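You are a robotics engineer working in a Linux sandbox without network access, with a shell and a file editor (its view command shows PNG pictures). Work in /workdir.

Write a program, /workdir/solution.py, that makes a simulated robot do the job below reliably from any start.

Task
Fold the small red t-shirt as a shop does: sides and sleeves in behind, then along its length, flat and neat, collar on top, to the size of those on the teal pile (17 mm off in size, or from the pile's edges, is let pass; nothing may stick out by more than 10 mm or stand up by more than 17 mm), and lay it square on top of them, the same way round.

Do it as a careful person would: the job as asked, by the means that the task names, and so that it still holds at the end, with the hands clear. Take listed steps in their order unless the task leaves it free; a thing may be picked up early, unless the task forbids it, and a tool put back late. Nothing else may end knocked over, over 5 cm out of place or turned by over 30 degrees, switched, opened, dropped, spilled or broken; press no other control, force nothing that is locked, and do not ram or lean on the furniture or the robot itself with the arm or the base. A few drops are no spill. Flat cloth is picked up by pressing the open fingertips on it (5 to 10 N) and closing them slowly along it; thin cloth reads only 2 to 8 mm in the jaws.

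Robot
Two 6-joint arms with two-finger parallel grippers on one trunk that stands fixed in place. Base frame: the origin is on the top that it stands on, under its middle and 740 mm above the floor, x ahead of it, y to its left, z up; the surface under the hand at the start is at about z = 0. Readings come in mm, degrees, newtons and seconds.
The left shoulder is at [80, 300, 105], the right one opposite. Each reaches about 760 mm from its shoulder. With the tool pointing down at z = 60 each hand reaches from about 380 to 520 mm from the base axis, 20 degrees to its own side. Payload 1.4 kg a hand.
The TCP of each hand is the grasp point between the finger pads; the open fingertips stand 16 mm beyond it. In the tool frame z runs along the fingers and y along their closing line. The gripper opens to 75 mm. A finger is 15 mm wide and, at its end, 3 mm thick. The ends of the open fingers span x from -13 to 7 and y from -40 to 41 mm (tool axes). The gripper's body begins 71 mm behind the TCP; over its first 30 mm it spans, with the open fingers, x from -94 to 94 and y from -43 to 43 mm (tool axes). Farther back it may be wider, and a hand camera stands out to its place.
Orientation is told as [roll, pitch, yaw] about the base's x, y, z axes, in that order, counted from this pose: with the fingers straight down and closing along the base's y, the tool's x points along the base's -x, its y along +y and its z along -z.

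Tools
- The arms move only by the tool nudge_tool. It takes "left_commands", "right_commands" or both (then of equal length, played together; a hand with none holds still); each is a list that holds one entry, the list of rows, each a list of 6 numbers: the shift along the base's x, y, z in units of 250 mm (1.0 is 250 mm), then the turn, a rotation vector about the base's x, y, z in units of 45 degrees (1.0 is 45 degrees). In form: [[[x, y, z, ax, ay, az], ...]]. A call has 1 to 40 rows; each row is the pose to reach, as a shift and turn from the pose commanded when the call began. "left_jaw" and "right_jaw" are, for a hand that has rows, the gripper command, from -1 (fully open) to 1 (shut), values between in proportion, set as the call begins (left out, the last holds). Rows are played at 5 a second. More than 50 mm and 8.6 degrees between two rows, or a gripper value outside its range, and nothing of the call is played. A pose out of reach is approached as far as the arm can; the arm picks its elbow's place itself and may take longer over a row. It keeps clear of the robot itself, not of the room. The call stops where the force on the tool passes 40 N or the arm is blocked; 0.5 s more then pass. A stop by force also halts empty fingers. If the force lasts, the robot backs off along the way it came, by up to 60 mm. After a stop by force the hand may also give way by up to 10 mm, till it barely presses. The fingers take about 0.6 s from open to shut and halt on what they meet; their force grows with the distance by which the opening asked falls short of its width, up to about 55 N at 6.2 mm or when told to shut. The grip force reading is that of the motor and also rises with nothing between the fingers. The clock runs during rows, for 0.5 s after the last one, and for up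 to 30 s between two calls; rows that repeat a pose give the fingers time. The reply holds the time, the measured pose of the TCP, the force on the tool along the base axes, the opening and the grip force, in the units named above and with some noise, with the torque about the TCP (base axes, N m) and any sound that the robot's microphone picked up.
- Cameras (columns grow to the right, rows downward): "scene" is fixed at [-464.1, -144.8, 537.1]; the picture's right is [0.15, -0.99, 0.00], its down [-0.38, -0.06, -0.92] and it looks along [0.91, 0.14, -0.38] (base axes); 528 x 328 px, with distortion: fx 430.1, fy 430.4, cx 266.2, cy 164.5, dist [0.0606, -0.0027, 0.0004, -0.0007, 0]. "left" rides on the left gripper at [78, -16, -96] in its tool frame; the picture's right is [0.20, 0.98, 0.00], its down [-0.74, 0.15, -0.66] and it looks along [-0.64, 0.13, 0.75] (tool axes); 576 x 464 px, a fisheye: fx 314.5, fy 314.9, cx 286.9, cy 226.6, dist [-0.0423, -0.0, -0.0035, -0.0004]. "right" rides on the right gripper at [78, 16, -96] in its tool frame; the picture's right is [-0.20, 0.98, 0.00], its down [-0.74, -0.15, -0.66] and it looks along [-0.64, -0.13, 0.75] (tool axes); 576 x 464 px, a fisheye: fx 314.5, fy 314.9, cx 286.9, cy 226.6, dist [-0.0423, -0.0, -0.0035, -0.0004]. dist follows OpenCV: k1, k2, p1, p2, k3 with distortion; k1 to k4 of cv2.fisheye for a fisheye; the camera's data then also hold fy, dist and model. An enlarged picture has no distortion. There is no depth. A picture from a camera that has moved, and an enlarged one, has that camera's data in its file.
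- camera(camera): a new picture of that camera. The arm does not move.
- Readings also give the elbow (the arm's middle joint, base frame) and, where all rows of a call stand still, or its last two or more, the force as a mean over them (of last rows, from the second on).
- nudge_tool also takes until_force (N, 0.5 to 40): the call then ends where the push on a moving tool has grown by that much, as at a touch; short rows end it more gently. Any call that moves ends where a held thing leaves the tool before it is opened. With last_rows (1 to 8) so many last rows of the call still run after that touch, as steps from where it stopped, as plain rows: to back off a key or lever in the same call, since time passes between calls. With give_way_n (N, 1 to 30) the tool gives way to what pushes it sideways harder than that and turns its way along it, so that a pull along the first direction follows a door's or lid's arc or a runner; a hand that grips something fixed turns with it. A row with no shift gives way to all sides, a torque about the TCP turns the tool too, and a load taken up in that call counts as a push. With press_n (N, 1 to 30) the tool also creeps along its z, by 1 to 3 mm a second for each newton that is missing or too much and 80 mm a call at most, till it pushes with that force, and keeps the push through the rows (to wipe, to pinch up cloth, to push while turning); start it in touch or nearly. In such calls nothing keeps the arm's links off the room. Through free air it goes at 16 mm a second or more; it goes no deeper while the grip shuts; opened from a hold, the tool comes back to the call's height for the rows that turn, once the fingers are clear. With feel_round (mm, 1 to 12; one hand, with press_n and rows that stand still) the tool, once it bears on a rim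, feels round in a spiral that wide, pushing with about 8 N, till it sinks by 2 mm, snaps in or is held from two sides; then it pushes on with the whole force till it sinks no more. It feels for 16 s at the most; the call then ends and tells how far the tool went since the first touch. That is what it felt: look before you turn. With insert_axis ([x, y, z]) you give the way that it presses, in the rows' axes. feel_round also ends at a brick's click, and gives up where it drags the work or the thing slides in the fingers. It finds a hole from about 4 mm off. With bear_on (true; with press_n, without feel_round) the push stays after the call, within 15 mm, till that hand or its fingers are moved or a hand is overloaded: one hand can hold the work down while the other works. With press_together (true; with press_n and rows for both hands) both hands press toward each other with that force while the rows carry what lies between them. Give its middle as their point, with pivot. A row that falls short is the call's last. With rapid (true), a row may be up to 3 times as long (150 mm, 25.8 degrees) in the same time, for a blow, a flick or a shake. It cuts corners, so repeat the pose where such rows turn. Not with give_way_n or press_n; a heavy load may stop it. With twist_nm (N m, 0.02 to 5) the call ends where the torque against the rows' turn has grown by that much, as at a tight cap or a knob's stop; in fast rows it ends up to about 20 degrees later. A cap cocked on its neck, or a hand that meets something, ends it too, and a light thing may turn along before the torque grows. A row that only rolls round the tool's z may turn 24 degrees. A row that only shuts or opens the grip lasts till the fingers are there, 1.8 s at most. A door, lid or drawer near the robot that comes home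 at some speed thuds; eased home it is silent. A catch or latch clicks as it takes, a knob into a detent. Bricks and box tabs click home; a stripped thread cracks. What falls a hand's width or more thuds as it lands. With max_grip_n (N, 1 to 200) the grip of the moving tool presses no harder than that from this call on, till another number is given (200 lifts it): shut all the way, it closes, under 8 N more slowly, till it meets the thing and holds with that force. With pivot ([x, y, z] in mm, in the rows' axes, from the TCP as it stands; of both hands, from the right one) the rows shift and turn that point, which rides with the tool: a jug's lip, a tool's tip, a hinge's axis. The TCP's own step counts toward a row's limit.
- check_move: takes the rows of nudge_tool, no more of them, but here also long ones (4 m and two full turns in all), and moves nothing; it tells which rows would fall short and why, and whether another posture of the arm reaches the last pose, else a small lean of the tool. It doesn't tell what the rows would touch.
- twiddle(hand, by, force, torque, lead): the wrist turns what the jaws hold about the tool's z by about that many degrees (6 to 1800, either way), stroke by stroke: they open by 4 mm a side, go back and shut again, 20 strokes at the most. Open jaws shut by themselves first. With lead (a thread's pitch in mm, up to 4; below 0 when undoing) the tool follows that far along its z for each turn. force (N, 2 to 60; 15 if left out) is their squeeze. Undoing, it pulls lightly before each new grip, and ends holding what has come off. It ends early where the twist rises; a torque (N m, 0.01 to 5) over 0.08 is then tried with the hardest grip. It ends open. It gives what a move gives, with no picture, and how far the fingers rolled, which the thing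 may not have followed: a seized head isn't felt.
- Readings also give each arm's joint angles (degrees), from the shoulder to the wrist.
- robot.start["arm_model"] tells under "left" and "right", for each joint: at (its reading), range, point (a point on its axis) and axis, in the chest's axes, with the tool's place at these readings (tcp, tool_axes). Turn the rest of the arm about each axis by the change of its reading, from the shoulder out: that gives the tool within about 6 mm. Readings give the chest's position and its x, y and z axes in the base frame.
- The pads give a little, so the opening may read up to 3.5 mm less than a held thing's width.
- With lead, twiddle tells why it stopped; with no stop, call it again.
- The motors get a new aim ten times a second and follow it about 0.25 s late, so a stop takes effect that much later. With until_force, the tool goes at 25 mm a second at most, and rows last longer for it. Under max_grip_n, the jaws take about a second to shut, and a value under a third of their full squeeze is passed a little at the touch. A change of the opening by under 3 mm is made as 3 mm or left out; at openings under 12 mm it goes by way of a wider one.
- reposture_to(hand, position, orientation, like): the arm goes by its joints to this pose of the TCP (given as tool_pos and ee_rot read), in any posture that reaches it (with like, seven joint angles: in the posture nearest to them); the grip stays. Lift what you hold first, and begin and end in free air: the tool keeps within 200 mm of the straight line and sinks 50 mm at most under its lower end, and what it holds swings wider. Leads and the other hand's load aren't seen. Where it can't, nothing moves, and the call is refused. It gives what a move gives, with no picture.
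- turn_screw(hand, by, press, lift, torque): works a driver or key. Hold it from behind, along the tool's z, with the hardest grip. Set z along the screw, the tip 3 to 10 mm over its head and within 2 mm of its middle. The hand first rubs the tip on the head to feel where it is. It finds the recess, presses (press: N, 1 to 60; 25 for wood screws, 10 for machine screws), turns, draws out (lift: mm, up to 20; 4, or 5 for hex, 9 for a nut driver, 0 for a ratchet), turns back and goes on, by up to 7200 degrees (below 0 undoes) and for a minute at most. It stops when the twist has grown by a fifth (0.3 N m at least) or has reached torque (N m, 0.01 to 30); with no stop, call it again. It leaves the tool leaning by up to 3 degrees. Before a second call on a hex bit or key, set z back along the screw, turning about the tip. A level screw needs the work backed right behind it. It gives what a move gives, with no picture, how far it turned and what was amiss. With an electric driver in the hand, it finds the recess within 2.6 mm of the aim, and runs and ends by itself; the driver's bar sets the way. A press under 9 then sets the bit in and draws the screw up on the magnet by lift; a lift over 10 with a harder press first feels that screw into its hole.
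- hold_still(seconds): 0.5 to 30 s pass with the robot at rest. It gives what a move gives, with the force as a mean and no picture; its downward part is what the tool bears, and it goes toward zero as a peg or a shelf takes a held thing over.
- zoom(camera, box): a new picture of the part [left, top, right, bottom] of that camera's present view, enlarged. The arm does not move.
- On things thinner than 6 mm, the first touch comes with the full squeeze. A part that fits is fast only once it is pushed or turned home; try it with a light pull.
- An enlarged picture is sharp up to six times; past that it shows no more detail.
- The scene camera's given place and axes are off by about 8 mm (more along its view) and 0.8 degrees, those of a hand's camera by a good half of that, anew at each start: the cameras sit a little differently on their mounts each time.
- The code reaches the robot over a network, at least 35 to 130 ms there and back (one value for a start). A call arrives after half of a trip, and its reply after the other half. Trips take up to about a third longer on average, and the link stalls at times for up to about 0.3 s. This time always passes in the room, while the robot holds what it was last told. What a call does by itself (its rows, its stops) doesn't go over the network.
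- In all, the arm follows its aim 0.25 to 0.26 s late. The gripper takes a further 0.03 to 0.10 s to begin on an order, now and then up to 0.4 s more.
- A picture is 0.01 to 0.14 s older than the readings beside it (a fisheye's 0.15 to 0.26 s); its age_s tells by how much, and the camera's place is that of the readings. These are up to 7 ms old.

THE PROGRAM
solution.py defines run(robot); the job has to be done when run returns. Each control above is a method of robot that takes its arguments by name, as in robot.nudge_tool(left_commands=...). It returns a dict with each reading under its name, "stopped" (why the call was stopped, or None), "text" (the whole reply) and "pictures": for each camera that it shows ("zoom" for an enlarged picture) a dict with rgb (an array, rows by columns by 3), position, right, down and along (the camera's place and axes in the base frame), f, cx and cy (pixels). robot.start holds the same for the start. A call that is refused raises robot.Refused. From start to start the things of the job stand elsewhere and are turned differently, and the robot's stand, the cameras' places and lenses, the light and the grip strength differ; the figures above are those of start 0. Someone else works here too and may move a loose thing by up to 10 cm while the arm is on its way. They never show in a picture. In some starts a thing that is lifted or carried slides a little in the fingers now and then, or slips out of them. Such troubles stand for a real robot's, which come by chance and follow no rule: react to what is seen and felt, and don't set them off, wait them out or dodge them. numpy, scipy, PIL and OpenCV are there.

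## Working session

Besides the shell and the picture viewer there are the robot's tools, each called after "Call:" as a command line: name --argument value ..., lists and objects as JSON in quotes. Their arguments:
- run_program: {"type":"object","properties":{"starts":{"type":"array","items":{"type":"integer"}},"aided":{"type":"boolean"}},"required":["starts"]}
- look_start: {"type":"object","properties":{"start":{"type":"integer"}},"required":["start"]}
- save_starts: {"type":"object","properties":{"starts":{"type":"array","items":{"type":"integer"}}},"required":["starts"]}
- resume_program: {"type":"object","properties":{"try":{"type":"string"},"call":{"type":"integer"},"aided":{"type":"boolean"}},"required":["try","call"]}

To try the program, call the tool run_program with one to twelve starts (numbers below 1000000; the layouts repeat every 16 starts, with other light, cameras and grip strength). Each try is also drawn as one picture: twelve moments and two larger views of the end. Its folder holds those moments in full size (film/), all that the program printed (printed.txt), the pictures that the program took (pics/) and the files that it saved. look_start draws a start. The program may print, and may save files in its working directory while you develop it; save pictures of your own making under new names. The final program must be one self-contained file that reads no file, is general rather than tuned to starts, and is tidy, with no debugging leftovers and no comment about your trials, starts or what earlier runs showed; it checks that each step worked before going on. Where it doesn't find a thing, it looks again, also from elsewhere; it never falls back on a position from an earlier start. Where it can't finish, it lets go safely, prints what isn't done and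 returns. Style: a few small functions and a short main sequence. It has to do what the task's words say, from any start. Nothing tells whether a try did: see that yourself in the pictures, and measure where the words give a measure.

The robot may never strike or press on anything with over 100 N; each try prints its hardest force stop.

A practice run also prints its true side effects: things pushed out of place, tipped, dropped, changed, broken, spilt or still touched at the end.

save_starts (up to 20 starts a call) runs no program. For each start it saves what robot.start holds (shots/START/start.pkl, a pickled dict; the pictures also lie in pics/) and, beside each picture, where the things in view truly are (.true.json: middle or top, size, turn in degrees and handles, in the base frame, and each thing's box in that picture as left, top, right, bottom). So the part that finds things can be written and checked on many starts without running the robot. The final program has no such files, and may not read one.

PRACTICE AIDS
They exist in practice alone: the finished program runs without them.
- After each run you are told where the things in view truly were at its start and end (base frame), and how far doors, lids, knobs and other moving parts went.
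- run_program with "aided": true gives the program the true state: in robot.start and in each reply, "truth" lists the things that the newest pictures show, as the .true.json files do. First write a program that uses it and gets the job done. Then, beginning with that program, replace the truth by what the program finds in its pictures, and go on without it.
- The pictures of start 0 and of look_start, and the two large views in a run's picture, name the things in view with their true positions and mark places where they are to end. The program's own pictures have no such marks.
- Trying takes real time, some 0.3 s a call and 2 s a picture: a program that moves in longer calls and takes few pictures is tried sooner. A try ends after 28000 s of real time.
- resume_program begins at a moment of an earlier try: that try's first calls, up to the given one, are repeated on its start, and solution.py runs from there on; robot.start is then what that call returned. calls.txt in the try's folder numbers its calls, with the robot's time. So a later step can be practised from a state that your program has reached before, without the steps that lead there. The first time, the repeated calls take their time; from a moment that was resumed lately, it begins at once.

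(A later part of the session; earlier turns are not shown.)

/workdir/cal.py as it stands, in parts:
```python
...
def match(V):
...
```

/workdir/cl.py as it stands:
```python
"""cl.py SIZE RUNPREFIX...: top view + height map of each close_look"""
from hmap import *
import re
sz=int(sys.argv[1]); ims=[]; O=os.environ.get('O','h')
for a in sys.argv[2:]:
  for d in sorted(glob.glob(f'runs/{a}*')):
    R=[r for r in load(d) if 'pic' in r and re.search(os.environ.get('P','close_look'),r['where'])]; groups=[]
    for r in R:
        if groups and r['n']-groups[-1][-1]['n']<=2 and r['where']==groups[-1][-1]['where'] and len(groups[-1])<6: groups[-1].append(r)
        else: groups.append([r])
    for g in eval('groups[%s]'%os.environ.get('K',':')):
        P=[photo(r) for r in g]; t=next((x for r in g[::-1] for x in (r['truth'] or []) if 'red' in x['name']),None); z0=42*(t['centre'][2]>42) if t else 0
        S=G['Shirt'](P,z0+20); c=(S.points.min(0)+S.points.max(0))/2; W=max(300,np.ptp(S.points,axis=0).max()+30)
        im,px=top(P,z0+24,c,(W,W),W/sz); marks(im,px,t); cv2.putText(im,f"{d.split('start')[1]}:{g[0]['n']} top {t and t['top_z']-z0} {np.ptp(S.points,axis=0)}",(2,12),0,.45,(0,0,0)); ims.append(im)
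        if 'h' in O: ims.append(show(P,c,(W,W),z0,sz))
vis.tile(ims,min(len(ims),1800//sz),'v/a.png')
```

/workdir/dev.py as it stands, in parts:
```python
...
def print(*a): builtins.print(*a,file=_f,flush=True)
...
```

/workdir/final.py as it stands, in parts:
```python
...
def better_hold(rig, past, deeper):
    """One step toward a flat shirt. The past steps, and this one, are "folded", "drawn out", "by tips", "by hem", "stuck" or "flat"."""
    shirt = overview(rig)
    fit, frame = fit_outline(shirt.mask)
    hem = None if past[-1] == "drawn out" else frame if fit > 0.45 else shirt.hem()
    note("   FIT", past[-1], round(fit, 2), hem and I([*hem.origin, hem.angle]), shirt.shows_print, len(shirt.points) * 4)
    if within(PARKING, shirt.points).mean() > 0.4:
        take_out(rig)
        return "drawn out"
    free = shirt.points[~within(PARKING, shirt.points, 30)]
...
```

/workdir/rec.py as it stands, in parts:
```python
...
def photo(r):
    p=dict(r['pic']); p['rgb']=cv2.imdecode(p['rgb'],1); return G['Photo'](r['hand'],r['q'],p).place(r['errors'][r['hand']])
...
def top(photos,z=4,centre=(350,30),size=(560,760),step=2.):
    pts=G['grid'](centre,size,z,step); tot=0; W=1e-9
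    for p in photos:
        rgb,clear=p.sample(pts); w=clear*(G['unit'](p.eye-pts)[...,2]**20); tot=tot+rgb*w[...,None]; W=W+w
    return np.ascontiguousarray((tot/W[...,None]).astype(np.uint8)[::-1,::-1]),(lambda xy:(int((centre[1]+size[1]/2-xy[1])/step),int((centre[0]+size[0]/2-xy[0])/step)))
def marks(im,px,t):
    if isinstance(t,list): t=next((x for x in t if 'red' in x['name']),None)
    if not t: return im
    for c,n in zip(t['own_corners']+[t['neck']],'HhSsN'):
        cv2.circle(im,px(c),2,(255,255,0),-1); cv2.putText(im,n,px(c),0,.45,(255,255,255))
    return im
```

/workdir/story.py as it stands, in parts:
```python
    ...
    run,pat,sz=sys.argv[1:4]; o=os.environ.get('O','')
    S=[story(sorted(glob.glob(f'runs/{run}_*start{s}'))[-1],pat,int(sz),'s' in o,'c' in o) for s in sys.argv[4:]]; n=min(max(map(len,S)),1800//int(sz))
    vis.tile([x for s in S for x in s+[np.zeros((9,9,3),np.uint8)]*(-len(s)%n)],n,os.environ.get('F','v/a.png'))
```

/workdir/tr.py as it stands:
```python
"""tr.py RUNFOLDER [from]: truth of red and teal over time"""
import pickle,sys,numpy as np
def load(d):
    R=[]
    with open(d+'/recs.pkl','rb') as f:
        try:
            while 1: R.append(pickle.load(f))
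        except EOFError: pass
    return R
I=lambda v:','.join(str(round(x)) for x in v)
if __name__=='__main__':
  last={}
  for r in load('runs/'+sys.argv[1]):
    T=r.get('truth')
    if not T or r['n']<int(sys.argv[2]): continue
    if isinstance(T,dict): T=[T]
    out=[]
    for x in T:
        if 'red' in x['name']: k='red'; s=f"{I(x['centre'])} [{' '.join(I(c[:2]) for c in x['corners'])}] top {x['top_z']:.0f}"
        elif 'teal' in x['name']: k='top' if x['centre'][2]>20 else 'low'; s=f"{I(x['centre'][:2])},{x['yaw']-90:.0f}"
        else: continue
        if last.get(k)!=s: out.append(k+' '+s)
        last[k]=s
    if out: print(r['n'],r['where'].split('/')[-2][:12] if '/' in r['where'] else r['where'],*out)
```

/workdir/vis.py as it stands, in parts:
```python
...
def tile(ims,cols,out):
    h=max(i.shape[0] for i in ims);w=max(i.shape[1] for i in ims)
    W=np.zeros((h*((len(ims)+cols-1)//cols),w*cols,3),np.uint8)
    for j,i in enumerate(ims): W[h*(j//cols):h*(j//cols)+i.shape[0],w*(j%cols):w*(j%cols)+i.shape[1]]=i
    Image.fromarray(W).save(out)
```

Call:
run_program --starts '[112,113,114,115,116,117,118,119,120,121,122,123]' --aided true

```text
start 112: the program ran to its end; ended at 1088 s after 564 calls; force stops 0; side effects: fiesta tee is still touched; picture: runs/037_start112/film.png
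truly, at the start (base frame, mm): small red t-shirt middle [280.0, -151.0, 43.0], its own corners (two of the hem, then the upper outer ends) [[295.0, -118.0, 8.0], [293.0, -178.0, 7.0], [319.0, -238.0, 7.0], [232.0, -107.0, 7.0]], the middle of its top edge [279.0, -184.0, 59.0], 17% lying open; shallow washing basket middle [285.0, -160.0, 28.0], turned 98.0 degrees; folded teal t-shirt middle [255.0, 566.0, 31.0], turned 121.0 degrees; folded teal t-shirt middle [253.0, 577.0, 10.0], turned 118.0 degrees
truly, at the end (base frame, mm): small red t-shirt middle [359.0, -11.0, 8.0], its own corners (two of the hem, then the upper outer ends) [[142.0, -11.0, 16.0], [152.0, 21.0, 18.0], [477.0, -49.0, 13.0], [478.0, -15.0, 16.0]], the middle of its top edge [544.0, -19.0, -20.0], 51% lying open; shallow washing basket middle [221.0, -339.0, 28.0], turned 90.0 degrees
Folding failed: the shirt would not lie flat
EXC TimeoutError()

start 113: the program ran to its end; ended at 1084 s after 695 calls; force stops 0; side effects: none; picture: runs/037_start113/film.png
truly, at the start (base frame, mm): small red t-shirt middle [274.0, -257.0, 43.0], its own corners (two of the hem, then the upper outer ends) [[289.0, -225.0, 8.0], [288.0, -284.0, 7.0], [314.0, -344.0, 7.0], [226.0, -214.0, 7.0]], the middle of its top edge [274.0, -291.0, 59.0], 16% lying open; folded teal t-shirt middle [290.0, 379.0, 31.0], turned 61.0 degrees; shallow washing basket middle [279.0, -267.0, 28.0], turned 99.0 degrees; folded teal t-shirt middle [297.0, 381.0, 10.0], turned 59.0 degrees
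truly, at the end (base frame, mm): small red t-shirt middle [301.0, 367.0, 55.0], its own corners (two of the hem, then the upper outer ends) [[214.0, 361.0, 51.0], [223.0, 403.0, 50.0], [244.0, 369.0, 66.0], [322.0, 378.0, 46.0]], the middle of its top edge [194.0, 397.0, 43.0], 26% lying open; folded teal t-shirt middle [280.0, 370.0, 31.0], turned 79.0 degrees; folded teal t-shirt middle [280.0, 376.0, 10.0], turned 79.0 degrees; shallow washing basket middle [274.0, -264.0, 28.0], turned 102.0 degrees

start 114: the program ran to its end; ended at 1022 s after 509 calls; force stops 0; side effects: fiesta tee is still touched; picture: runs/037_start114/film.png
truly, at the start (base frame, mm): small red t-shirt middle [303.0, -112.0, 43.0], its own corners (two of the hem, then the upper outer ends) [[319.0, -81.0, 8.0], [315.0, -140.0, 7.0], [339.0, -201.0, 7.0], [256.0, -67.0, 7.0]], the middle of its top edge [301.0, -146.0, 59.0], 16% lying open; shallow washing basket middle [307.0, -122.0, 28.0], turned 96.0 degrees; folded teal t-shirt middle [254.0, 532.0, 31.0], turned 107.0 degrees; folded teal t-shirt middle [252.0, 536.0, 10.0], turned 104.0 degrees
truly, at the end (base frame, mm): small red t-shirt middle [522.0, -13.0, 389.0], its own corners (two of the hem, then the upper outer ends) [[483.0, 72.0, 166.0], [564.0, 193.0, 408.0], [521.0, -44.0, 456.0], [564.0, 89.0, 374.0]], the middle of its top edge [550.0, -157.0, 388.0], 19% lying open
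Folding failed: the shirt would not lie flat
EXC TimeoutError()

start 115: the program ran to its end; ended at 1206 s after 703 calls; force stops 0; side effects: tee pile was pushed out of place; tee pile is still touched; picture: runs/037_start115/film.png
truly, at the start (base frame, mm): small red t-shirt middle [306.0, -200.0, 43.0], its own corners (two of the hem, then the upper outer ends) [[335.0, -179.0, 8.0], [305.0, -231.0, 7.0], [299.0, -295.0, 7.0], [285.0, -138.0, 7.0]], the middle of its top edge [290.0, -229.0, 59.0], 17% lying open; shallow washing basket middle [306.0, -211.0, 28.0], turned 70.0 degrees; folded teal t-shirt middle [376.0, 454.0, 31.0], turned 78.0 degrees; folded teal t-shirt middle [379.0, 466.0, 10.0], turned 76.0 degrees
truly, at the end (base frame, mm): small red t-shirt middle [383.0, 280.0, 55.0], its own corners (two of the hem, then the upper outer ends) [[301.0, 289.0, 49.0], [305.0, 333.0, 50.0], [354.0, 248.0, 67.0], [389.0, 262.0, 49.0]], the middle of its top edge [274.0, 299.0, 43.0], 27% lying open; folded teal t-shirt middle [374.0, 279.0, 31.0], turned 84.0 degrees; folded teal t-shirt middle [374.0, 285.0, 10.0], turned 82.0 degrees; shallow washing basket middle [234.0, -335.0, 28.0], turned 92.0 degrees
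EXC TimeoutError()

start 116: the program ran to its end; ended at 968 s after 625 calls; force stops 0; side effects: none; picture: runs/037_start116/film.png
truly, at the start (base frame, mm): small red t-shirt middle [298.0, -172.0, 43.0], its own corners (two of the hem, then the upper outer ends) [[300.0, -136.0, 8.0], [321.0, -192.0, 7.0], [368.0, -238.0, 7.0], [237.0, -150.0, 7.0]], the middle of its top edge [311.0, -203.0, 59.0], 16% lying open; shallow washing basket middle [307.0, -179.0, 28.0], turned 121.0 degrees; folded teal t-shirt middle [213.0, 532.0, 31.0], turned 66.0 degrees; folded teal t-shirt middle [219.0, 534.0, 10.0], turned 63.0 degrees
truly, at the end (base frame, mm): small red t-shirt middle [224.0, 527.0, 54.0], its own corners (two of the hem, then the upper outer ends) [[133.0, 522.0, 55.0], [153.0, 581.0, 56.0], [187.0, 502.0, 56.0], [211.0, 561.0, 50.0]], the middle of its top edge [121.0, 553.0, 48.0], 25% lying open; folded teal t-shirt middle [214.0, 523.0, 31.0], turned 80.0 degrees; folded teal t-shirt middle [211.0, 531.0, 10.0], turned 80.0 degrees; shallow washing basket middle [298.0, -180.0, 28.0], turned 126.0 degrees

start 117: the program ran to its end; ended at 1004 s after 499 calls; force stops 0; side effects: none; picture: runs/037_start117/film.png
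truly, at the start (base frame, mm): small red t-shirt middle [365.0, -115.0, 42.0], its own corners (two of the hem, then the upper outer ends) [[370.0, -79.0, 8.0], [387.0, -137.0, 7.0], [428.0, -186.0, 7.0], [306.0, -87.0, 7.0]], the middle of its top edge [375.0, -147.0, 59.0], 16% lying open; shallow washing basket middle [373.0, -122.0, 28.0], turned 116.0 degrees; folded teal t-shirt middle [317.0, 529.0, 31.0], turned 87.0 degrees; folded teal t-shirt middle [319.0, 540.0, 10.0], turned 85.0 degrees
truly, at the end (base frame, mm): small red t-shirt middle [368.0, -15.0, 3.0], its own corners (two of the hem, then the upper outer ends) [[149.0, 156.0, 12.0], [141.0, -154.0, 19.0], [474.0, -256.0, 6.0], [485.0, 217.0, 12.0]], the middle of its top edge [564.0, -30.0, 2.0], 98% lying open; shallow washing basket middle [231.0, -334.0, 28.0], turned 91.0 degrees; folded teal t-shirt middle [317.0, 529.0, 31.0], turned 87.0 degrees; folded teal t-shirt middle [319.0, 540.0, 10.0], turned 85.0 degrees
Folding failed: the shirt would not lie flat
EXC TimeoutError()

start 118: the program ran to its end; ended at 1082 s after 678 calls; force stops 0; side effects: none; picture: runs/037_start118/film.png
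truly, at the start (base frame, mm): small red t-shirt middle [339.0, -100.0, 43.0], its own corners (two of the hem, then the upper outer ends) [[369.0, -81.0, 8.0], [337.0, -131.0, 7.0], [328.0, -195.0, 7.0], [321.0, -38.0, 7.0]], the middle of its top edge [322.0, -129.0, 59.0], 16% lying open; shallow washing basket middle [339.0, -111.0, 28.0], turned 67.0 degrees; folded teal t-shirt middle [366.0, 617.0, 31.0], turned 105.0 degrees; folded teal t-shirt middle [363.0, 619.0, 10.0], turned 103.0 degrees
truly, at the end (base frame, mm): small red t-shirt middle [389.0, 625.0, 54.0], its own corners (two of the hem, then the upper outer ends) [[308.0, 585.0, 46.0], [313.0, 619.0, 52.0], [369.0, 612.0, 51.0], [347.0, 655.0, 53.0]], the middle of its top edge [287.0, 586.0, 43.0], 27% lying open; folded teal t-shirt middle [373.0, 619.0, 31.0], turned 105.0 degrees; folded teal t-shirt middle [371.0, 615.0, 10.0], turned 104.0 degrees

start 119: the program ran to its end; ended at 1261 s after 760 calls; force stops 0; side effects: none; picture: runs/037_start119/film.png
truly, at the start (base frame, mm): small red t-shirt middle [333.0, -99.0, 43.0], its own corners (two of the hem, then the upper outer ends) [[338.0, -63.0, 8.0], [355.0, -120.0, 7.0], [398.0, -169.0, 7.0], [274.0, -72.0, 7.0]], the middle of its top edge [344.0, -130.0, 59.0], 17% lying open; shallow washing basket middle [341.0, -106.0, 28.0], turned 116.0 degrees; folded teal t-shirt middle [229.0, 484.0, 31.0], turned 73.0 degrees; folded teal t-shirt middle [234.0, 491.0, 10.0], turned 70.0 degrees
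truly, at the end (base frame, mm): small red t-shirt middle [236.0, 490.0, 54.0], its own corners (two of the hem, then the upper outer ends) [[137.0, 487.0, 51.0], [140.0, 508.0, 48.0], [185.0, 474.0, 58.0], [257.0, 474.0, 50.0]], the middle of its top edge [128.0, 488.0, 52.0], 26% lying open; folded teal t-shirt middle [228.0, 489.0, 31.0], turned 85.0 degrees; folded teal t-shirt middle [225.0, 494.0, 10.0], turned 84.0 degrees

start 120: the program ran to its end; ended at 1022 s after 588 calls; force stops 0; side effects: tee pile was pushed out of place; fiesta tee is still touched; picture: runs/037_start120/film.png
truly, at the start (base frame, mm): small red t-shirt middle [308.0, -176.0, 43.0], its own corners (two of the hem, then the upper outer ends) [[308.0, -140.0, 8.0], [333.0, -194.0, 7.0], [382.0, -236.0, 7.0], [246.0, -158.0, 7.0]], the middle of its top edge [323.0, -206.0, 59.0], 17% lying open; shallow washing basket middle [317.0, -182.0, 28.0], turned 125.0 degrees; folded teal t-shirt middle [214.0, 612.0, 31.0], turned 108.0 degrees; folded teal t-shirt middle [212.0, 617.0, 10.0], turned 105.0 degrees
truly, at the end (base frame, mm): small red t-shirt middle [163.0, -14.0, 13.0], its own corners (two of the hem, then the upper outer ends) [[58.0, -10.0, 14.0], [129.0, 54.0, 8.0], [158.0, -7.0, 15.0], [167.0, 3.0, 5.0]], the middle of its top edge [71.0, 25.0, 5.0], 29% lying open; folded teal t-shirt middle [430.0, 48.0, 10.0], turned 83.0 degrees; folded teal t-shirt middle [429.0, 41.0, 31.0], turned 83.0 degrees; shallow washing basket middle [210.0, -339.0, 28.0], turned 89.0 degrees
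EXC TimeoutError()

start 121: the program ran to its end; ended at 1174 s after 597 calls; force stops 1, the hardest at 40 N; side effects: fiesta tee is still touched; picture: runs/037_start121/film.png
truly, at the start (base frame, mm): small red t-shirt middle [389.0, -157.0, 43.0], its own corners (two of the hem, then the upper outer ends) [[412.0, -130.0, 8.0], [395.0, -187.0, 7.0], [404.0, -251.0, 7.0], [354.0, -102.0, 7.0]], the middle of its top edge [380.0, -189.0, 59.0], 17% lying open; shallow washing basket middle [391.0, -168.0, 28.0], turned 83.0 degrees; folded teal t-shirt middle [293.0, 492.0, 31.0], turned 64.0 degrees; folded teal t-shirt middle [300.0, 494.0, 10.0], turned 61.0 degrees
truly, at the end (base frame, mm): small red t-shirt middle [565.0, -1.0, 181.0], its own corners (two of the hem, then the upper outer ends) [[595.0, -93.0, 389.0], [579.0, 104.0, 396.0], [555.0, 137.0, 45.0], [559.0, -125.0, 59.0]], the middle of its top edge [588.0, -4.0, -3.0], 19% lying open
Folding failed: the shirt would not lie flat
EXC TimeoutError()

start 122: the program ran to its end; ended at 1085 s after 532 calls; force stops 0; side effects: fiesta tee is still touched; picture: runs/037_start122/film.png
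truly, at the start (base frame, mm): small red t-shirt middle [350.0, -124.0, 43.0], its own corners (two of the hem, then the upper outer ends) [[372.0, -95.0, 8.0], [359.0, -153.0, 7.0], [373.0, -216.0, 7.0], [311.0, -72.0, 7.0]], the middle of its top edge [344.0, -156.0, 59.0], 17% lying open; shallow washing basket middle [354.0, -134.0, 28.0], turned 88.0 degrees; folded teal t-shirt middle [366.0, 503.0, 31.0], turned 85.0 degrees; folded teal t-shirt middle [368.0, 516.0, 10.0], turned 83.0 degrees
truly, at the end (base frame, mm): small red t-shirt middle [577.0, 8.0, 270.0], its own corners (two of the hem, then the upper outer ends) [[491.0, -74.0, 188.0], [579.0, -194.0, 384.0], [559.0, -84.0, 83.0], [619.0, 177.0, 396.0]], the middle of its top edge [539.0, 140.0, 214.0], 29% lying open
Folding failed: the shirt would not lie flat
EXC TimeoutError()

start 123: the program ran to its end; ended at 973 s after 638 calls; force stops 0; side effects: none; picture: runs/037_start123/film.png
truly, at the start (base frame, mm): small red t-shirt middle [389.0, -114.0, 43.0], its own corners (two of the hem, then the upper outer ends) [[421.0, -99.0, 8.0], [383.0, -144.0, 7.0], [365.0, -206.0, 7.0], [379.0, -49.0, 7.0]], the middle of its top edge [368.0, -140.0, 59.0], 16% lying open; shallow washing basket middle [387.0, -124.0, 28.0], turned 59.0 degrees; folded teal t-shirt middle [282.0, 559.0, 31.0], turned 96.0 degrees; folded teal t-shirt middle [280.0, 564.0, 10.0], turned 94.0 degrees
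truly, at the end (base frame, mm): small red t-shirt middle [294.0, 567.0, 54.0], its own corners (two of the hem, then the upper outer ends) [[205.0, 517.0, 50.0], [195.0, 548.0, 53.0], [280.0, 532.0, 57.0], [270.0, 560.0, 56.0]], the middle of its top edge [192.0, 539.0, 53.0], 27% lying open; folded teal t-shirt middle [280.0, 557.0, 31.0], turned 108.0 degrees; folded teal t-shirt middle [276.0, 555.0, 10.0], turned 107.0 degrees; shallow washing basket middle [388.0, -116.0, 28.0], turned 61.0 degrees
```

```bash
cd /workdir; for s in 112 113 114 115 116 117 118 119 120 121 122 123; do echo "== $s"; grep -h 'FIT\|FAILED\|MISSED' runs/037_start$s/log.txt | sed 's/   FIT //; s/drawn out/D/; s/by tips/T/; s/by hem/H/; s/False//; s/True/PRINT/; s/None/-/' | awk '{printf "%s | ", $0}' | cut -c1-900; echo; done
```

```text
== 112
D 0.19 -  46448 | T 0.2 -  61056 | T 0.3 105,11,-6 PRINT 83840 | H 0.27 - PRINT 95636 | T 0.39 449,35,-175  100492 | H 0.75 131,-11,2 PRINT 138092 | D 0.22 -  47428 | T 0.26 229,202,-79 PRINT 109532 | T 0.23 -  88520 | T 0.41 418,-50,167  99064 | H 0.71 139,17,0  133184 | H 0.68 155,13,-2  128332 |    FAILED FOLD the shirt would not lie flat | folded 0.71 147,5,0  131312 | D 0.19 -  45060 | T 0.18 -  68012 | T 0.34 449,11,-176  94732 | H 0.81 127,13,-4  137692 | 

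== 113
D 0.27 -  42392 |    MISSED | D 0.26 -  42220 | T 0.21 -  65520 | T 0.33 454,24,-174 PRINT 101516 | H 0.65 143,9,0  131424 | H 0.67 147,-23,3  128996 | H 0.69 143,1,0  129980 |    MISSED | 

== 114
D 0.21 -  41096 | T 0.19 317,110,-144  60992 | H 0.32 483,-18,179 PRINT 103972 | H 0.67 139,13,-3  133060 | H 0.63 147,13,0  133556 | D 0.34 -  49872 | T 0.26 -  65628 | T 0.36 -  91176 | T 0.23 - PRINT 83140 | T 0.34 454,21,-178  94284 | H 0.62 139,13,-2 PRINT 130884 | D 0.25 -  47400 |    FAILED FOLD the shirt would not lie flat | folded 0.18 -  64944 | D 0.19 - PRINT 45816 | T 0.22 -  61480 | T 0.24 -  67016 | T 0.15 -  48608 | 

== 115
D 0.25 -  59856 | T 0.19 323,116,-135  72900 | T 0.19 -  61424 |    FAILED the left hand does not reach [155. 179.  26.] | stuck 0.19 -  61580 | D 0.19 -  39520 | T 0.17 -  72712 | T 0.34 255,-211,74  140444 | T 0.22 -  84628 | T 0.37 438,44,-167  97788 | H 0.53 135,-3,0  127216 | H 0.76 143,-7,4  140564 | 

== 116
D 0.23 -  47736 | T 0.2 -  69428 | T 0.35 456,59,-175 PRINT 109004 | H 0.81 131,13,-2  142908 |    MISSED | 

== 117
D 0.2 -  40776 | T 0.23 -  64604 | T 0.27 - PRINT 91700 | T 0.34 453,26,179  101732 |    MISSED | T 0.33 455,26,178  100920 | H 0.9 127,-15,0 PRINT 140496 | D 0.24 -  48216 | T 0.28 256,178,-102 PRINT 85248 | T 0.24 -  68124 | T 0.17 -  66684 | T 0.24 -  53880 | D 0.25 - PRINT 41140 | T 0.21 -  67972 |    FAILED FOLD the shirt would not lie flat | folded 0.27 274,201,-97  93192 | D 0.22 -  43828 | T 0.21 -  61984 | T 0.37 452,-10,-178  104508 | H 0.75 135,-3,-2 PRINT 145784 | 

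== 118
D 0.22 -  51432 | T 0.19 -  54188 | T 0.3 -  63572 | T 0.24 -  48068 | T 0.35 420,41,-169  101692 |    MISSED | T 0.36 425,41,-171  102540 | H 0.7 127,1,3  139512 | H 0.8 147,1,3  139400 | 

== 119
D 0.19 -  44640 | T 0.16 -  60284 | T 0.39 476,22,172 PRINT 116748 | H 0.66 139,21,-3  139004 | H 0.62 155,17,2  125036 | H 0.57 159,41,-2  124668 | D 0.26 -  55920 | T 0.29 -  85004 | T 0.39 431,-28,171  100688 | H 0.86 135,5,0  137840 | 

== 120
D 0.28 -  56820 | T 0.2 -  68564 | T 0.37 453,13,177 PRINT 107096 | H 0.57 139,25,-4  132748 | H 0.52 127,-15,10  131692 | H 0.66 123,-15,10  135324 | D 0.35 -  48304 | T 0.39 375,-103,158  87556 | T 0.25 -  66812 | T 0.31 430,33,-165  91516 | H 0.75 143,33,-6  135312 | 

== 121
D 0.19 -  43080 |    MISSED | D 0.19 -  41904 |    MISSED | D 0.2 -  41112 |    MISSED |    FAILED the fingers keep missing the cloth | stuck 0.2 -  41156 |    MISSED | stuck 0.2 -  41608 |    MISSED | stuck 0.2 -  41612 |    MISSED |    FAILED the fingers keep missing the cloth | stuck 0.2 -  41076 | D 0.29 -  41692 |    MISSED | D 0.28 -  41536 | T 0.22 -  42568 | T 0.16 -  65116 | T 0.3 437,-11,-180 PRINT 95724 |    MISSED | T 0.34 445,-15,178 PRINT 96360 | H 0.53 135,5,-5  126408 | H 0.66 143,1,-2  131168 | H 0.59 147,9,-2  130392 | D 0.26 -  57460 | T 0.28 -  83768 |    FAILED FOLD the shirt would not lie flat | folded 0.37 440,-2,179  97696 | D 0.21 -  46416 | T 0.29 -  85368 | T 0.39 460,11,177  108976 |    MISSED | T 0.4 461,10,175  110468 | H 0.62 151,21,-6  131472 | H 0.55 143,-3,0  128636 | 

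== 122
D 0.19 -  41700 | T 0.16 -  57684 | T 0.32 - PRINT 111512 | T 0.35 477,29,-179  101712 | H 0.71 135,-23,4 PRINT 132052 | D 0.23 -  49444 | T 0.31 - PRINT 79684 | T 0.3 288,174,-119  80552 | T 0.24 - PRINT 80776 | T 0.31 433,-19,168  90816 | H 0.8 131,5,-1 PRINT 148948 | D 0.23 -  51848 |    FAILED FOLD the shirt would not lie flat | folded 0.23 -  74992 | D 0.26 - PRINT 53408 | T 0.21 -  73932 |    FAILED the left hand does not reach [122. 193.  26.] | stuck 0.21 -  74220 | D 0.25 - PRINT 42844 | T 0.2 -  73636 | T 0.34 -  64820 | 

== 123
D 0.21 -  41336 | T 0.17 308,131,-132  67596 | T 0.24 -  78920 | T 0.34 448,24,-170 PRINT 98404 | H 0.73 139,17,-2  140508 | H 0.93 147,9,0  144540 | 
```

```bash
cd /workdir && cat > fin.py <<'EOF'
"""fin.py RUN: final red vs top teal, from the truth (aided)"""
from tr import *
import glob
for d in sorted(glob.glob(f'runs/{sys.argv[1]}_*')):
    red=top=low=None
    for r in load(d):
        T=r.get('truth') or []
        for x in ([T] if isinstance(T,dict) else T):
            if 'red' in x['name']: red=x
            elif 'teal' in x['name']:
                if x['centre'][2]>20: top=x
                else: low=x
    if not red or not 45<red['centre'][2]<70: continue
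    a=np.radians(top['yaw']-90); A=np.array([[np.cos(a),-np.sin(a)],[np.sin(a),np.cos(a)]]); L=lambda p:(np.array(p[:2])-top['centre'][:2])@A
    print(d.split('start')[1],'corners',*[I(L(c)) for c in red['corners']],'neck',I(L(red['neck'])),'top',red['top_z']-42,'low',I(L(low['centre'])))
EOF
python3 fin.py 037; for s in 112 113 115 116 118 119 120 123; do echo "== $s"; grep -h 'PACK\|dragged\|STRIP\|rides\|GOAL' runs/037_start$s/log.txt | sed 's/   //; s/PACK [-0-9,]* [0-9,]* height/h/; s/PACK //; s/STRIP //' | awk '{printf "%s | ", $0}' | cut -c1-700; echo; done
```

```text
113 corners -85,-79 113,-90 115,94 -86,93 neck -90,10 top 34.0 low -1,6
115 corners -94,90 -103,-69 101,-94 104,86 neck -100,7 top 37.0 low -2,-6
116 corners -90,-88 96,-80 104,96 -104,77 neck -97,13 top 34.0 low -4,7
118 corners -84,83 -76,-99 114,-85 106,89 neck -92,-10 top 35.0 low -3,-3
119 corners -103,-72 107,-78 102,88 -98,94 neck -100,-10 top 37.0 low -3,5
123 corners -101,82 -89,-87 111,-72 107,102 neck -89,10 top 34.0 low -4,-1
== 112

== 113
hem 140,-6,2 403 | hem 72,-9,3 450 | size 443,185 0.91 | h 9,15,26,36,36 | 445,183 74,-8 3 edges 85,-84 89,-88 89,-91 89,-89 90,-85 80,-73 | 441,187 90,-3 2 edges 83,-83 89,-88 92,-94 90,-90 88,-88 84,-76 | size 233,192 0.87 | h 27,32,44,52,54 | h 26,30,34,38,38 | GOAL 440,12,4 | 239,196 53,-13 3 edges 88,-69 86,-87 86,-90 92,-89 94,-93 94,-94 | PILE dragged 10,22 | PILE dragged 10,-50 | PILE dragged 8,0 | h 16,22,26,30,32 | size 228,190 0.93 | 

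== 115
hem 141,-10,5 432 | hem 77,-12,4 437 | size 434,180 0.95 | h 9,18,22,26,27 | 437,186 76,-11 4 edges 77,-85 86,-83 86,-88 85,-87 92,-91 86,-80 | size 223,191 0.88 | h 26,33,44,48,48 | h 22,30,38,40,42 | GOAL 430,25,6 | 231,186 55,-16 6 edges 81,-76 82,-89 85,-86 90,-86 90,-91 91,-93 | PILE dragged 3,1 | PILE dragged 5,1 | PILE dragged 5,1 | h 14,20,28,32,32 | size 226,186 0.91 | 

== 116
hem 123,5,0 432 | hem 75,-6,2 440 | size 436,183 0.91 | h 3,9,20,28,30 | 438,180 75,-7 2 edges 82,-84 85,-89 89,-87 88,-86 78,-81 81,-79 | size 216,190 0.92 | h 20,26,34,40,40 | h 20,24,27,28,32 | GOAL 432,-9,0 | 220,189 66,-8 -1 edges 88,-84 86,-86 89,-88 89,-91 91,-93 93,-93 | PILE dragged 3,4 | PILE dragged 2,4 | PILE dragged 3,4 | h 12,16,21,22,22 | size 216,186 0.92 | 

== 118
hem 136,-2,3 447 | hem 69,-8,4 455 | size 450,182 0.9 | h 6,10,21,26,28 | 457,181 67,-8 4 edges 77,-74 84,-83 87,-90 86,-89 87,-84 86,-87 | size 205,192 0.89 | h 21,32,39,44,46 | h 18,26,32,38,42 | GOAL 427,-2,0 | 228,195 50,-2 0 edges 80,-100 82,-80 86,-88 88,-88 92,-92 92,-94 | PILE dragged 21,24 | PILE dragged 20,27 | PILE dragged 20,26 | h 9,15,20,21,21 | size 224,190 0.89 | 

== 119
hem 129,-1,1 432 | hem 75,-9,3 440 | size 435,183 0.91 | h 4,9,20,34,38 | 440,181 75,-9 3 edges 82,-80 85,-85 88,-87 90,-90 83,-85 84,-84 | size 221,190 0.92 | h 18,24,36,40,40 | h 18,22,30,36,36 | GOAL 430,7,3 | 226,189 58,-10 3 edges 89,-85 90,-89 90,-92 93,-94 91,-93 92,-91 | PILE dragged 3,-4 | PILE dragged 5,-4 | PILE dragged 3,-3 | h 8,14,22,27,28 | size 220,190 0.92 | 

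== 120
hem 142,30,-7 428 | hem 78,5,-5 433 | size 431,193 0.91 | h 6,15,26,34,38 | 433,191 77,5 -5 edges 82,-88 94,-89 94,-93 92,-93 87,-90 87,-84 | size 225,211 0.82 | h 20,32,40,54,57 | h 20,27,32,33,33 | GOAL 421,-40,-7 | 

== 123
hem 139,7,-1 436 | hem 77,-6,1 443 | size 437,192 0.89 | h 3,8,15,21,24 | 441,190 77,-6 1 edges 82,-85 90,-92 93,-93 91,-93 84,-82 77,-74 | size 214,200 0.89 | h 16,26,33,38,44 | h 15,22,28,30,32 | GOAL 429,4,2 | 223,197 60,-10 2 edges 86,-87 86,-88 91,-89 94,-94 95,-97 96,-98 | PILE dragged 0,2 | PILE dragged -22,0 | PILE dragged -4 | h 9,14,16,24,34 | h 9,14,16,20,28 | size 215,197 0.76 | 
```

```bash
cd /workdir && O=t K='[0,2,-1]' python3 - <<'EOF'
import sys,os,subprocess
s=open('cl.py').read().replace("eval('groups[%s]'%os.environ.get('K',':'))","[groups[0],next(g for g in groups[1:] if (lambda t:t and np.ptp([c[0] for c in t['corners']])<300)(next((x for r in g[::-1] for x in (r['truth'] or []) if 'red' in x['name']),None))),groups[-1]]").replace("min(len(ims),1800//sz)","6")
sys.argv=['cl.py','290']+['037_start%d'%k for k in (113,115,116,118,119,123)]
exec(s)
EOF
```

```text
(no output)
```

View /workdir/v/a.png

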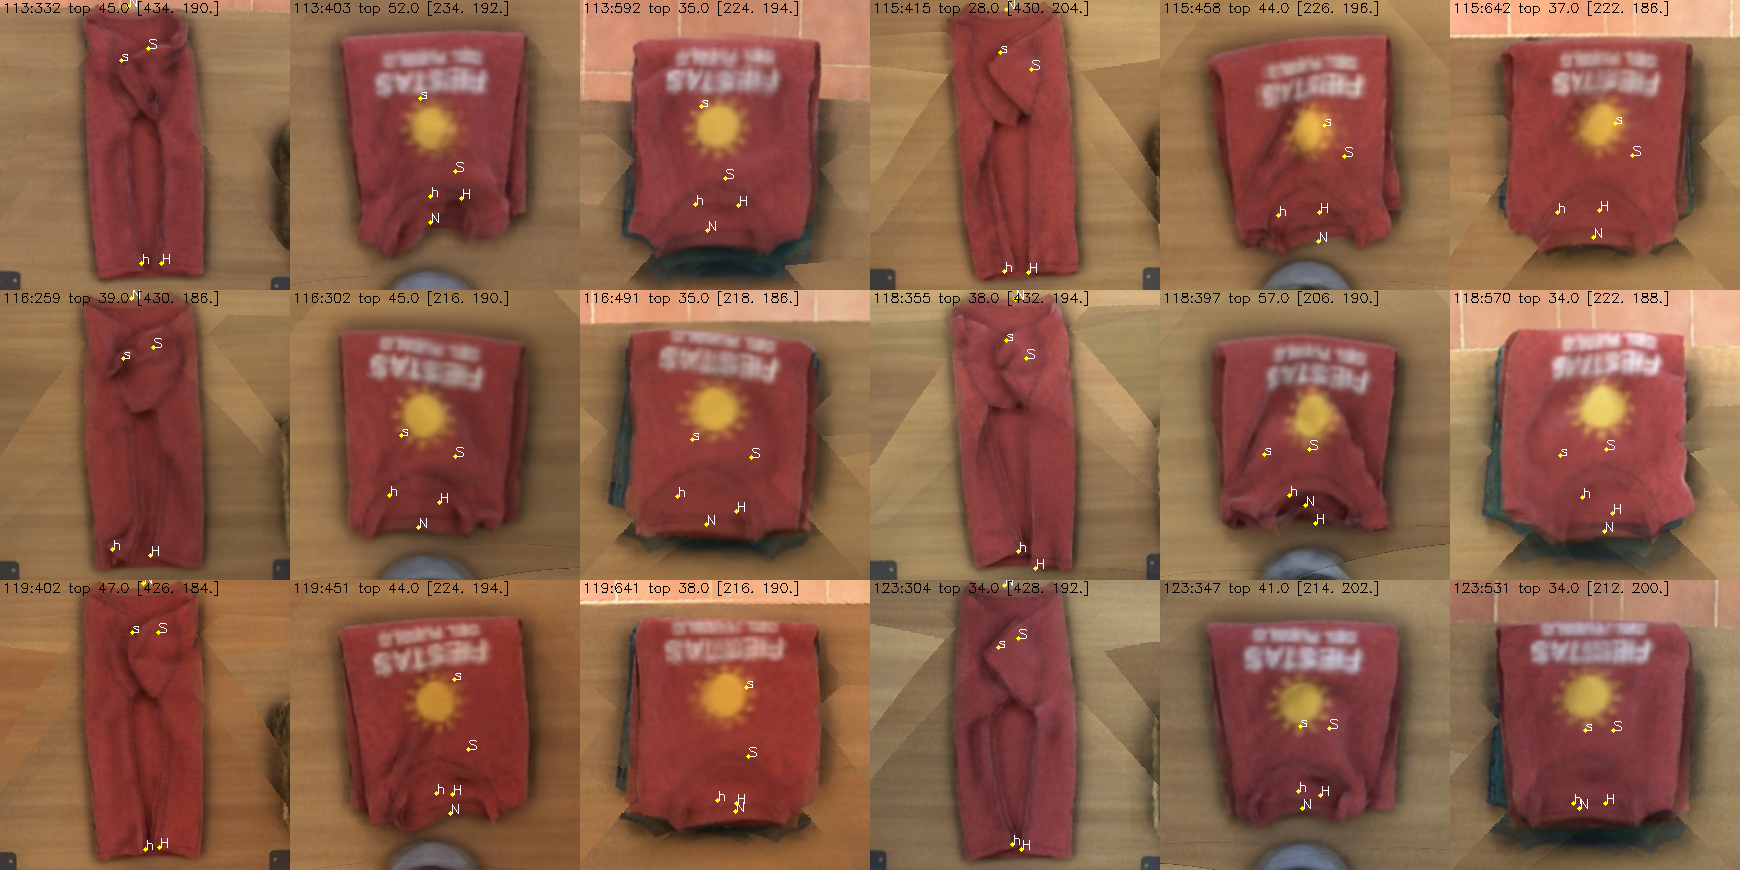

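```bash
cd /workdir && cat > hs.py <<'EOF'
"""hs.py RUN SIZE COLS 'python cond on (p,fit,pr,hem,s,k)': overviews of spread steps"""
from rec import *
import re
run,sz,cols,cond=sys.argv[1],int(sys.argv[2]),int(sys.argv[3]),sys.argv[4]; ims=[]
for d in sorted(glob.glob(f'runs/{run}_*')):
    s=int(d.split('start')[1]); L=open(d+'/log.txt').read().split('\n'); R=None; n=0; k=0
    for l in L:
        if l.startswith('#'): n=int(l.split()[0][1:])
        m=re.match(r'   FIT (.*?) ([0-9.]+) (\S+) (True|False) (\d+)',l)
        if not m: continue
        k+=1; p,fit,hem,pr=m[1],float(m[2]),m[3],m[4]=='True'
        if not eval(cond): continue
        R=R or load(d); g=[r for r in R if 'pic' in r and n<r['n']<=n+2]
        im,px=top([photo(r) for r in g],4,(350,0),(560,620),620/sz); t=[x for r in g for x in r['truth'] or []]; marks(im,px,t)
        cv2.putText(im,f"{s}.{k} {p[-4:]} {fit} {'P'*pr}",(2,12),0,.45,(255,255,255)); ims.append(im)
vis.tile(ims,cols,'v/a.png'); print(len(ims))
EOF
python3 hs.py 037 250 7 "p=='by hem' and fit>.45"
```

```text
34
```

View /workdir/v/a.png

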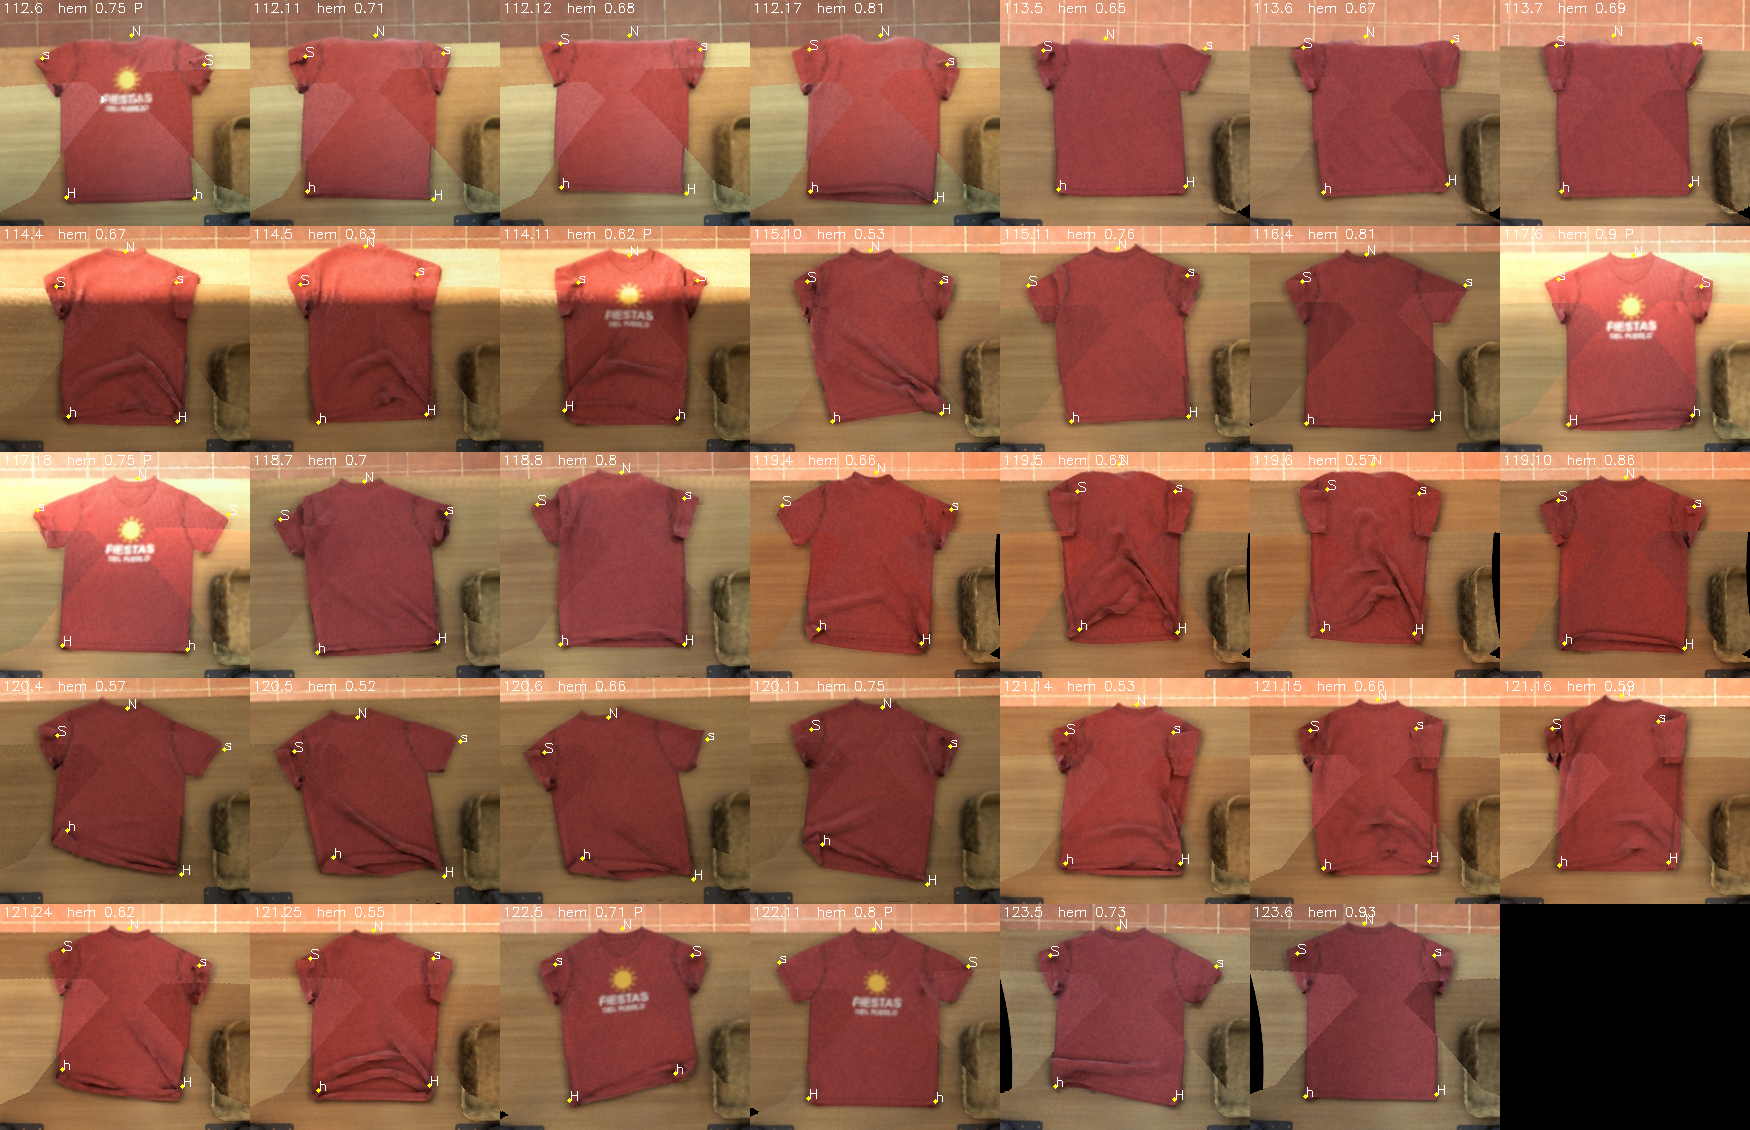

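```bash
cd /workdir && cat > hw.py <<'EOF'
import glob,re,sys
for d in sorted(glob.glob(f'runs/{sys.argv[1]}_*')):
    s=d.split('start')[1]; k=0; out=[]; cur=None
    for l in open(d+'/log.txt'):
        m=re.match(r'   FIT (.*?) ([0-9.]+) (\S+) (True|False)',l)
        if m:
            k+=1
            if cur and m[1]=='by hem': out.append(f"{k}:{cur}>{m[2]}")
            cur=None; far=m[3]!='None' and abs(int(m[3].split(',')[2]))>90
        if 'lay_by_hem/pinch/pinch n=1' in l: cur=('F' if far else 'N')+' '+'/'.join(re.findall(r' w([0-9.]+)',l))
        if 'TAUT' in l and cur: cur+=' t'+l.split()[2]
        if 'lay_by_hem/lay_out/move' in l and cur: w='/'.join(re.findall(r' w([0-9.]+)',l))
    print(s,' | '.join(out))
EOF
python3 hw.py 037; python3 - <<'EOF'
from tr import *
import cv2,vis,re
ims=[]
for s,ks in ((119,(4,5,6,10)),(121,(15,16,25)),(114,(4,5)),(123,(6,))):
    d=f'runs/037_start{s}'; R=load(d); ns=[]; n=0
    for l in open(d+'/log.txt'):
        if l.startswith('#'): n=int(l.split()[0][1:])
        if l.startswith('   FIT'): ns.append(n)
    for k in ks[:3]:
        C=[r for r in R if ns[k-2]<r['n']<ns[k-1] and 'close' in r][-4:]
        for r in (C[0],C[2]):
            im=cv2.imdecode(r['close'],1)[40:300,130:450].copy(); cv2.putText(im,f"{s}.{k} {r['tag']}",(3,14),0,.5,(255,255,255)); ims.append(cv2.resize(im,(280,228)))
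vis.tile(ims,6,'v/a.png')
EOF
```

```text
112 4:N 3.1/2.4 t390>0.27 | 6:F 3.1/3.4 t309>0.75 | 11:F 2.4/1.7 t316>0.71 | 12:N 2.4/2.4 t311>0.68 | 17:F 2.7/3.1 t311>0.81
113 5:F 2.3/3.1 t275>0.65 | 6:N 2.1/2.3 t316>0.67 | 7:N 2.1/2.3 t315>0.69
114 3:F 2.2/4.6 t496>0.32 | 4:F 1.9/1.3 t304>0.67 | 5:N 2.2/1.6 t293>0.63 | 11:F 1.9/2.2 t294>0.62
115 10:F 2.4/2.1 t313>0.53 | 11:N 2.1/2.8 t292>0.76
116 4:F 2.5/2.3 t299>0.81
117 6:F 3.1/2.2 t294>0.9 | 18:F 3.0/2.4 t293>0.75
118 7:F 6.6/2.3 t302>0.7 | 8:N 2.4/2.0 t306>0.8
119 4:F 1.7/2.7 t298>0.66 | 5:N 1.1/1.3 t282>0.62 | 6:N 1.1/1.3 t279>0.57 | 10:F 2.1/2.7 t295>0.86
120 4:F 2.1/2.4 t316>0.57 | 5:N 3.1/2.1 t306>0.52 | 6:N 3.1/2.4 t297>0.66 | 11:F 2.1/2.4 t318>0.75
121 14:F 2.3/2.1 t303>0.53 | 15:N 2.3/1.9 t293>0.66 | 16:N 2.3/1.7 t290>0.59 | 24:F 2.1/1.9 t311>0.62 | 25:N 2.1/1.9 t301>0.55
122 5:F 3.4/1.8 t304>0.71 | 11:F 2.8/2.8 t313>0.8
123 5:F 2.2/2.9 t315>0.73 | 6:N 2.2/2.2 t302>0.93
```

View /workdir/v/a.png

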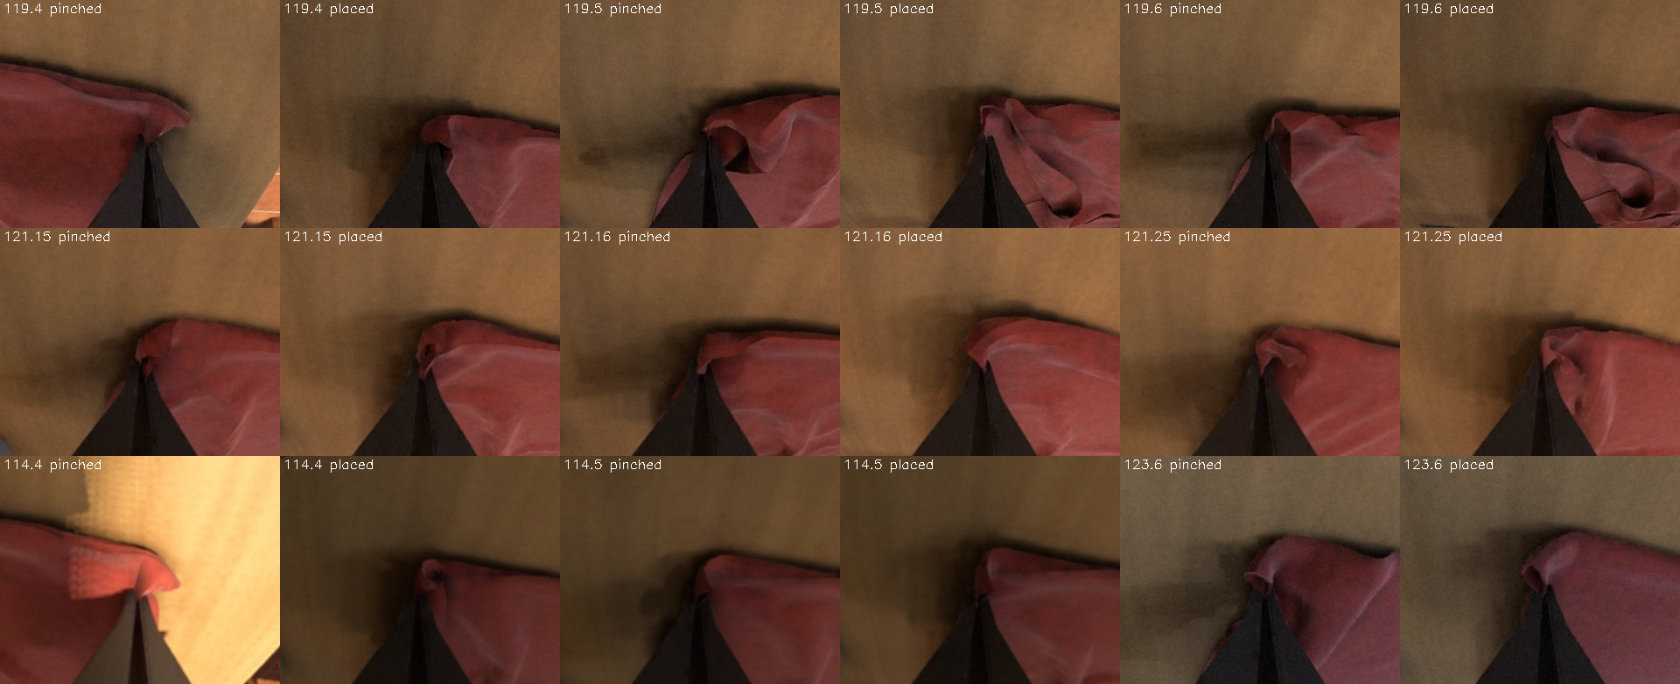

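```bash
cd /workdir && python3 - <<'EOF'
s=open('hs.py').read()
s=s.replace("marks(im,px,t)\n","""marks(im,px,t)
        gr=next((r for r in R if 'grips' in r and r['n']>n),None)
        for h,(p_,y_) in (gr['grips'].items() if gr and gr['n']<n+8 else []): a=18*G['along'](y_+90); cv2.line(im,px(p_-a),px(p_+a),(0,255,0) if h=='left' else (0,255,255),2)
""").replace("(350,0),(560,620),620/sz","(340,20),(520,640),640/sz")
open('hs.py','w').write(s)
EOF
python3 hs.py 037 222 8 "(s==117 and k<18) or (s==122 and k<11) or (s==114 and 5<k<11) or (s==112 and k<11)"
```

```text
42
```

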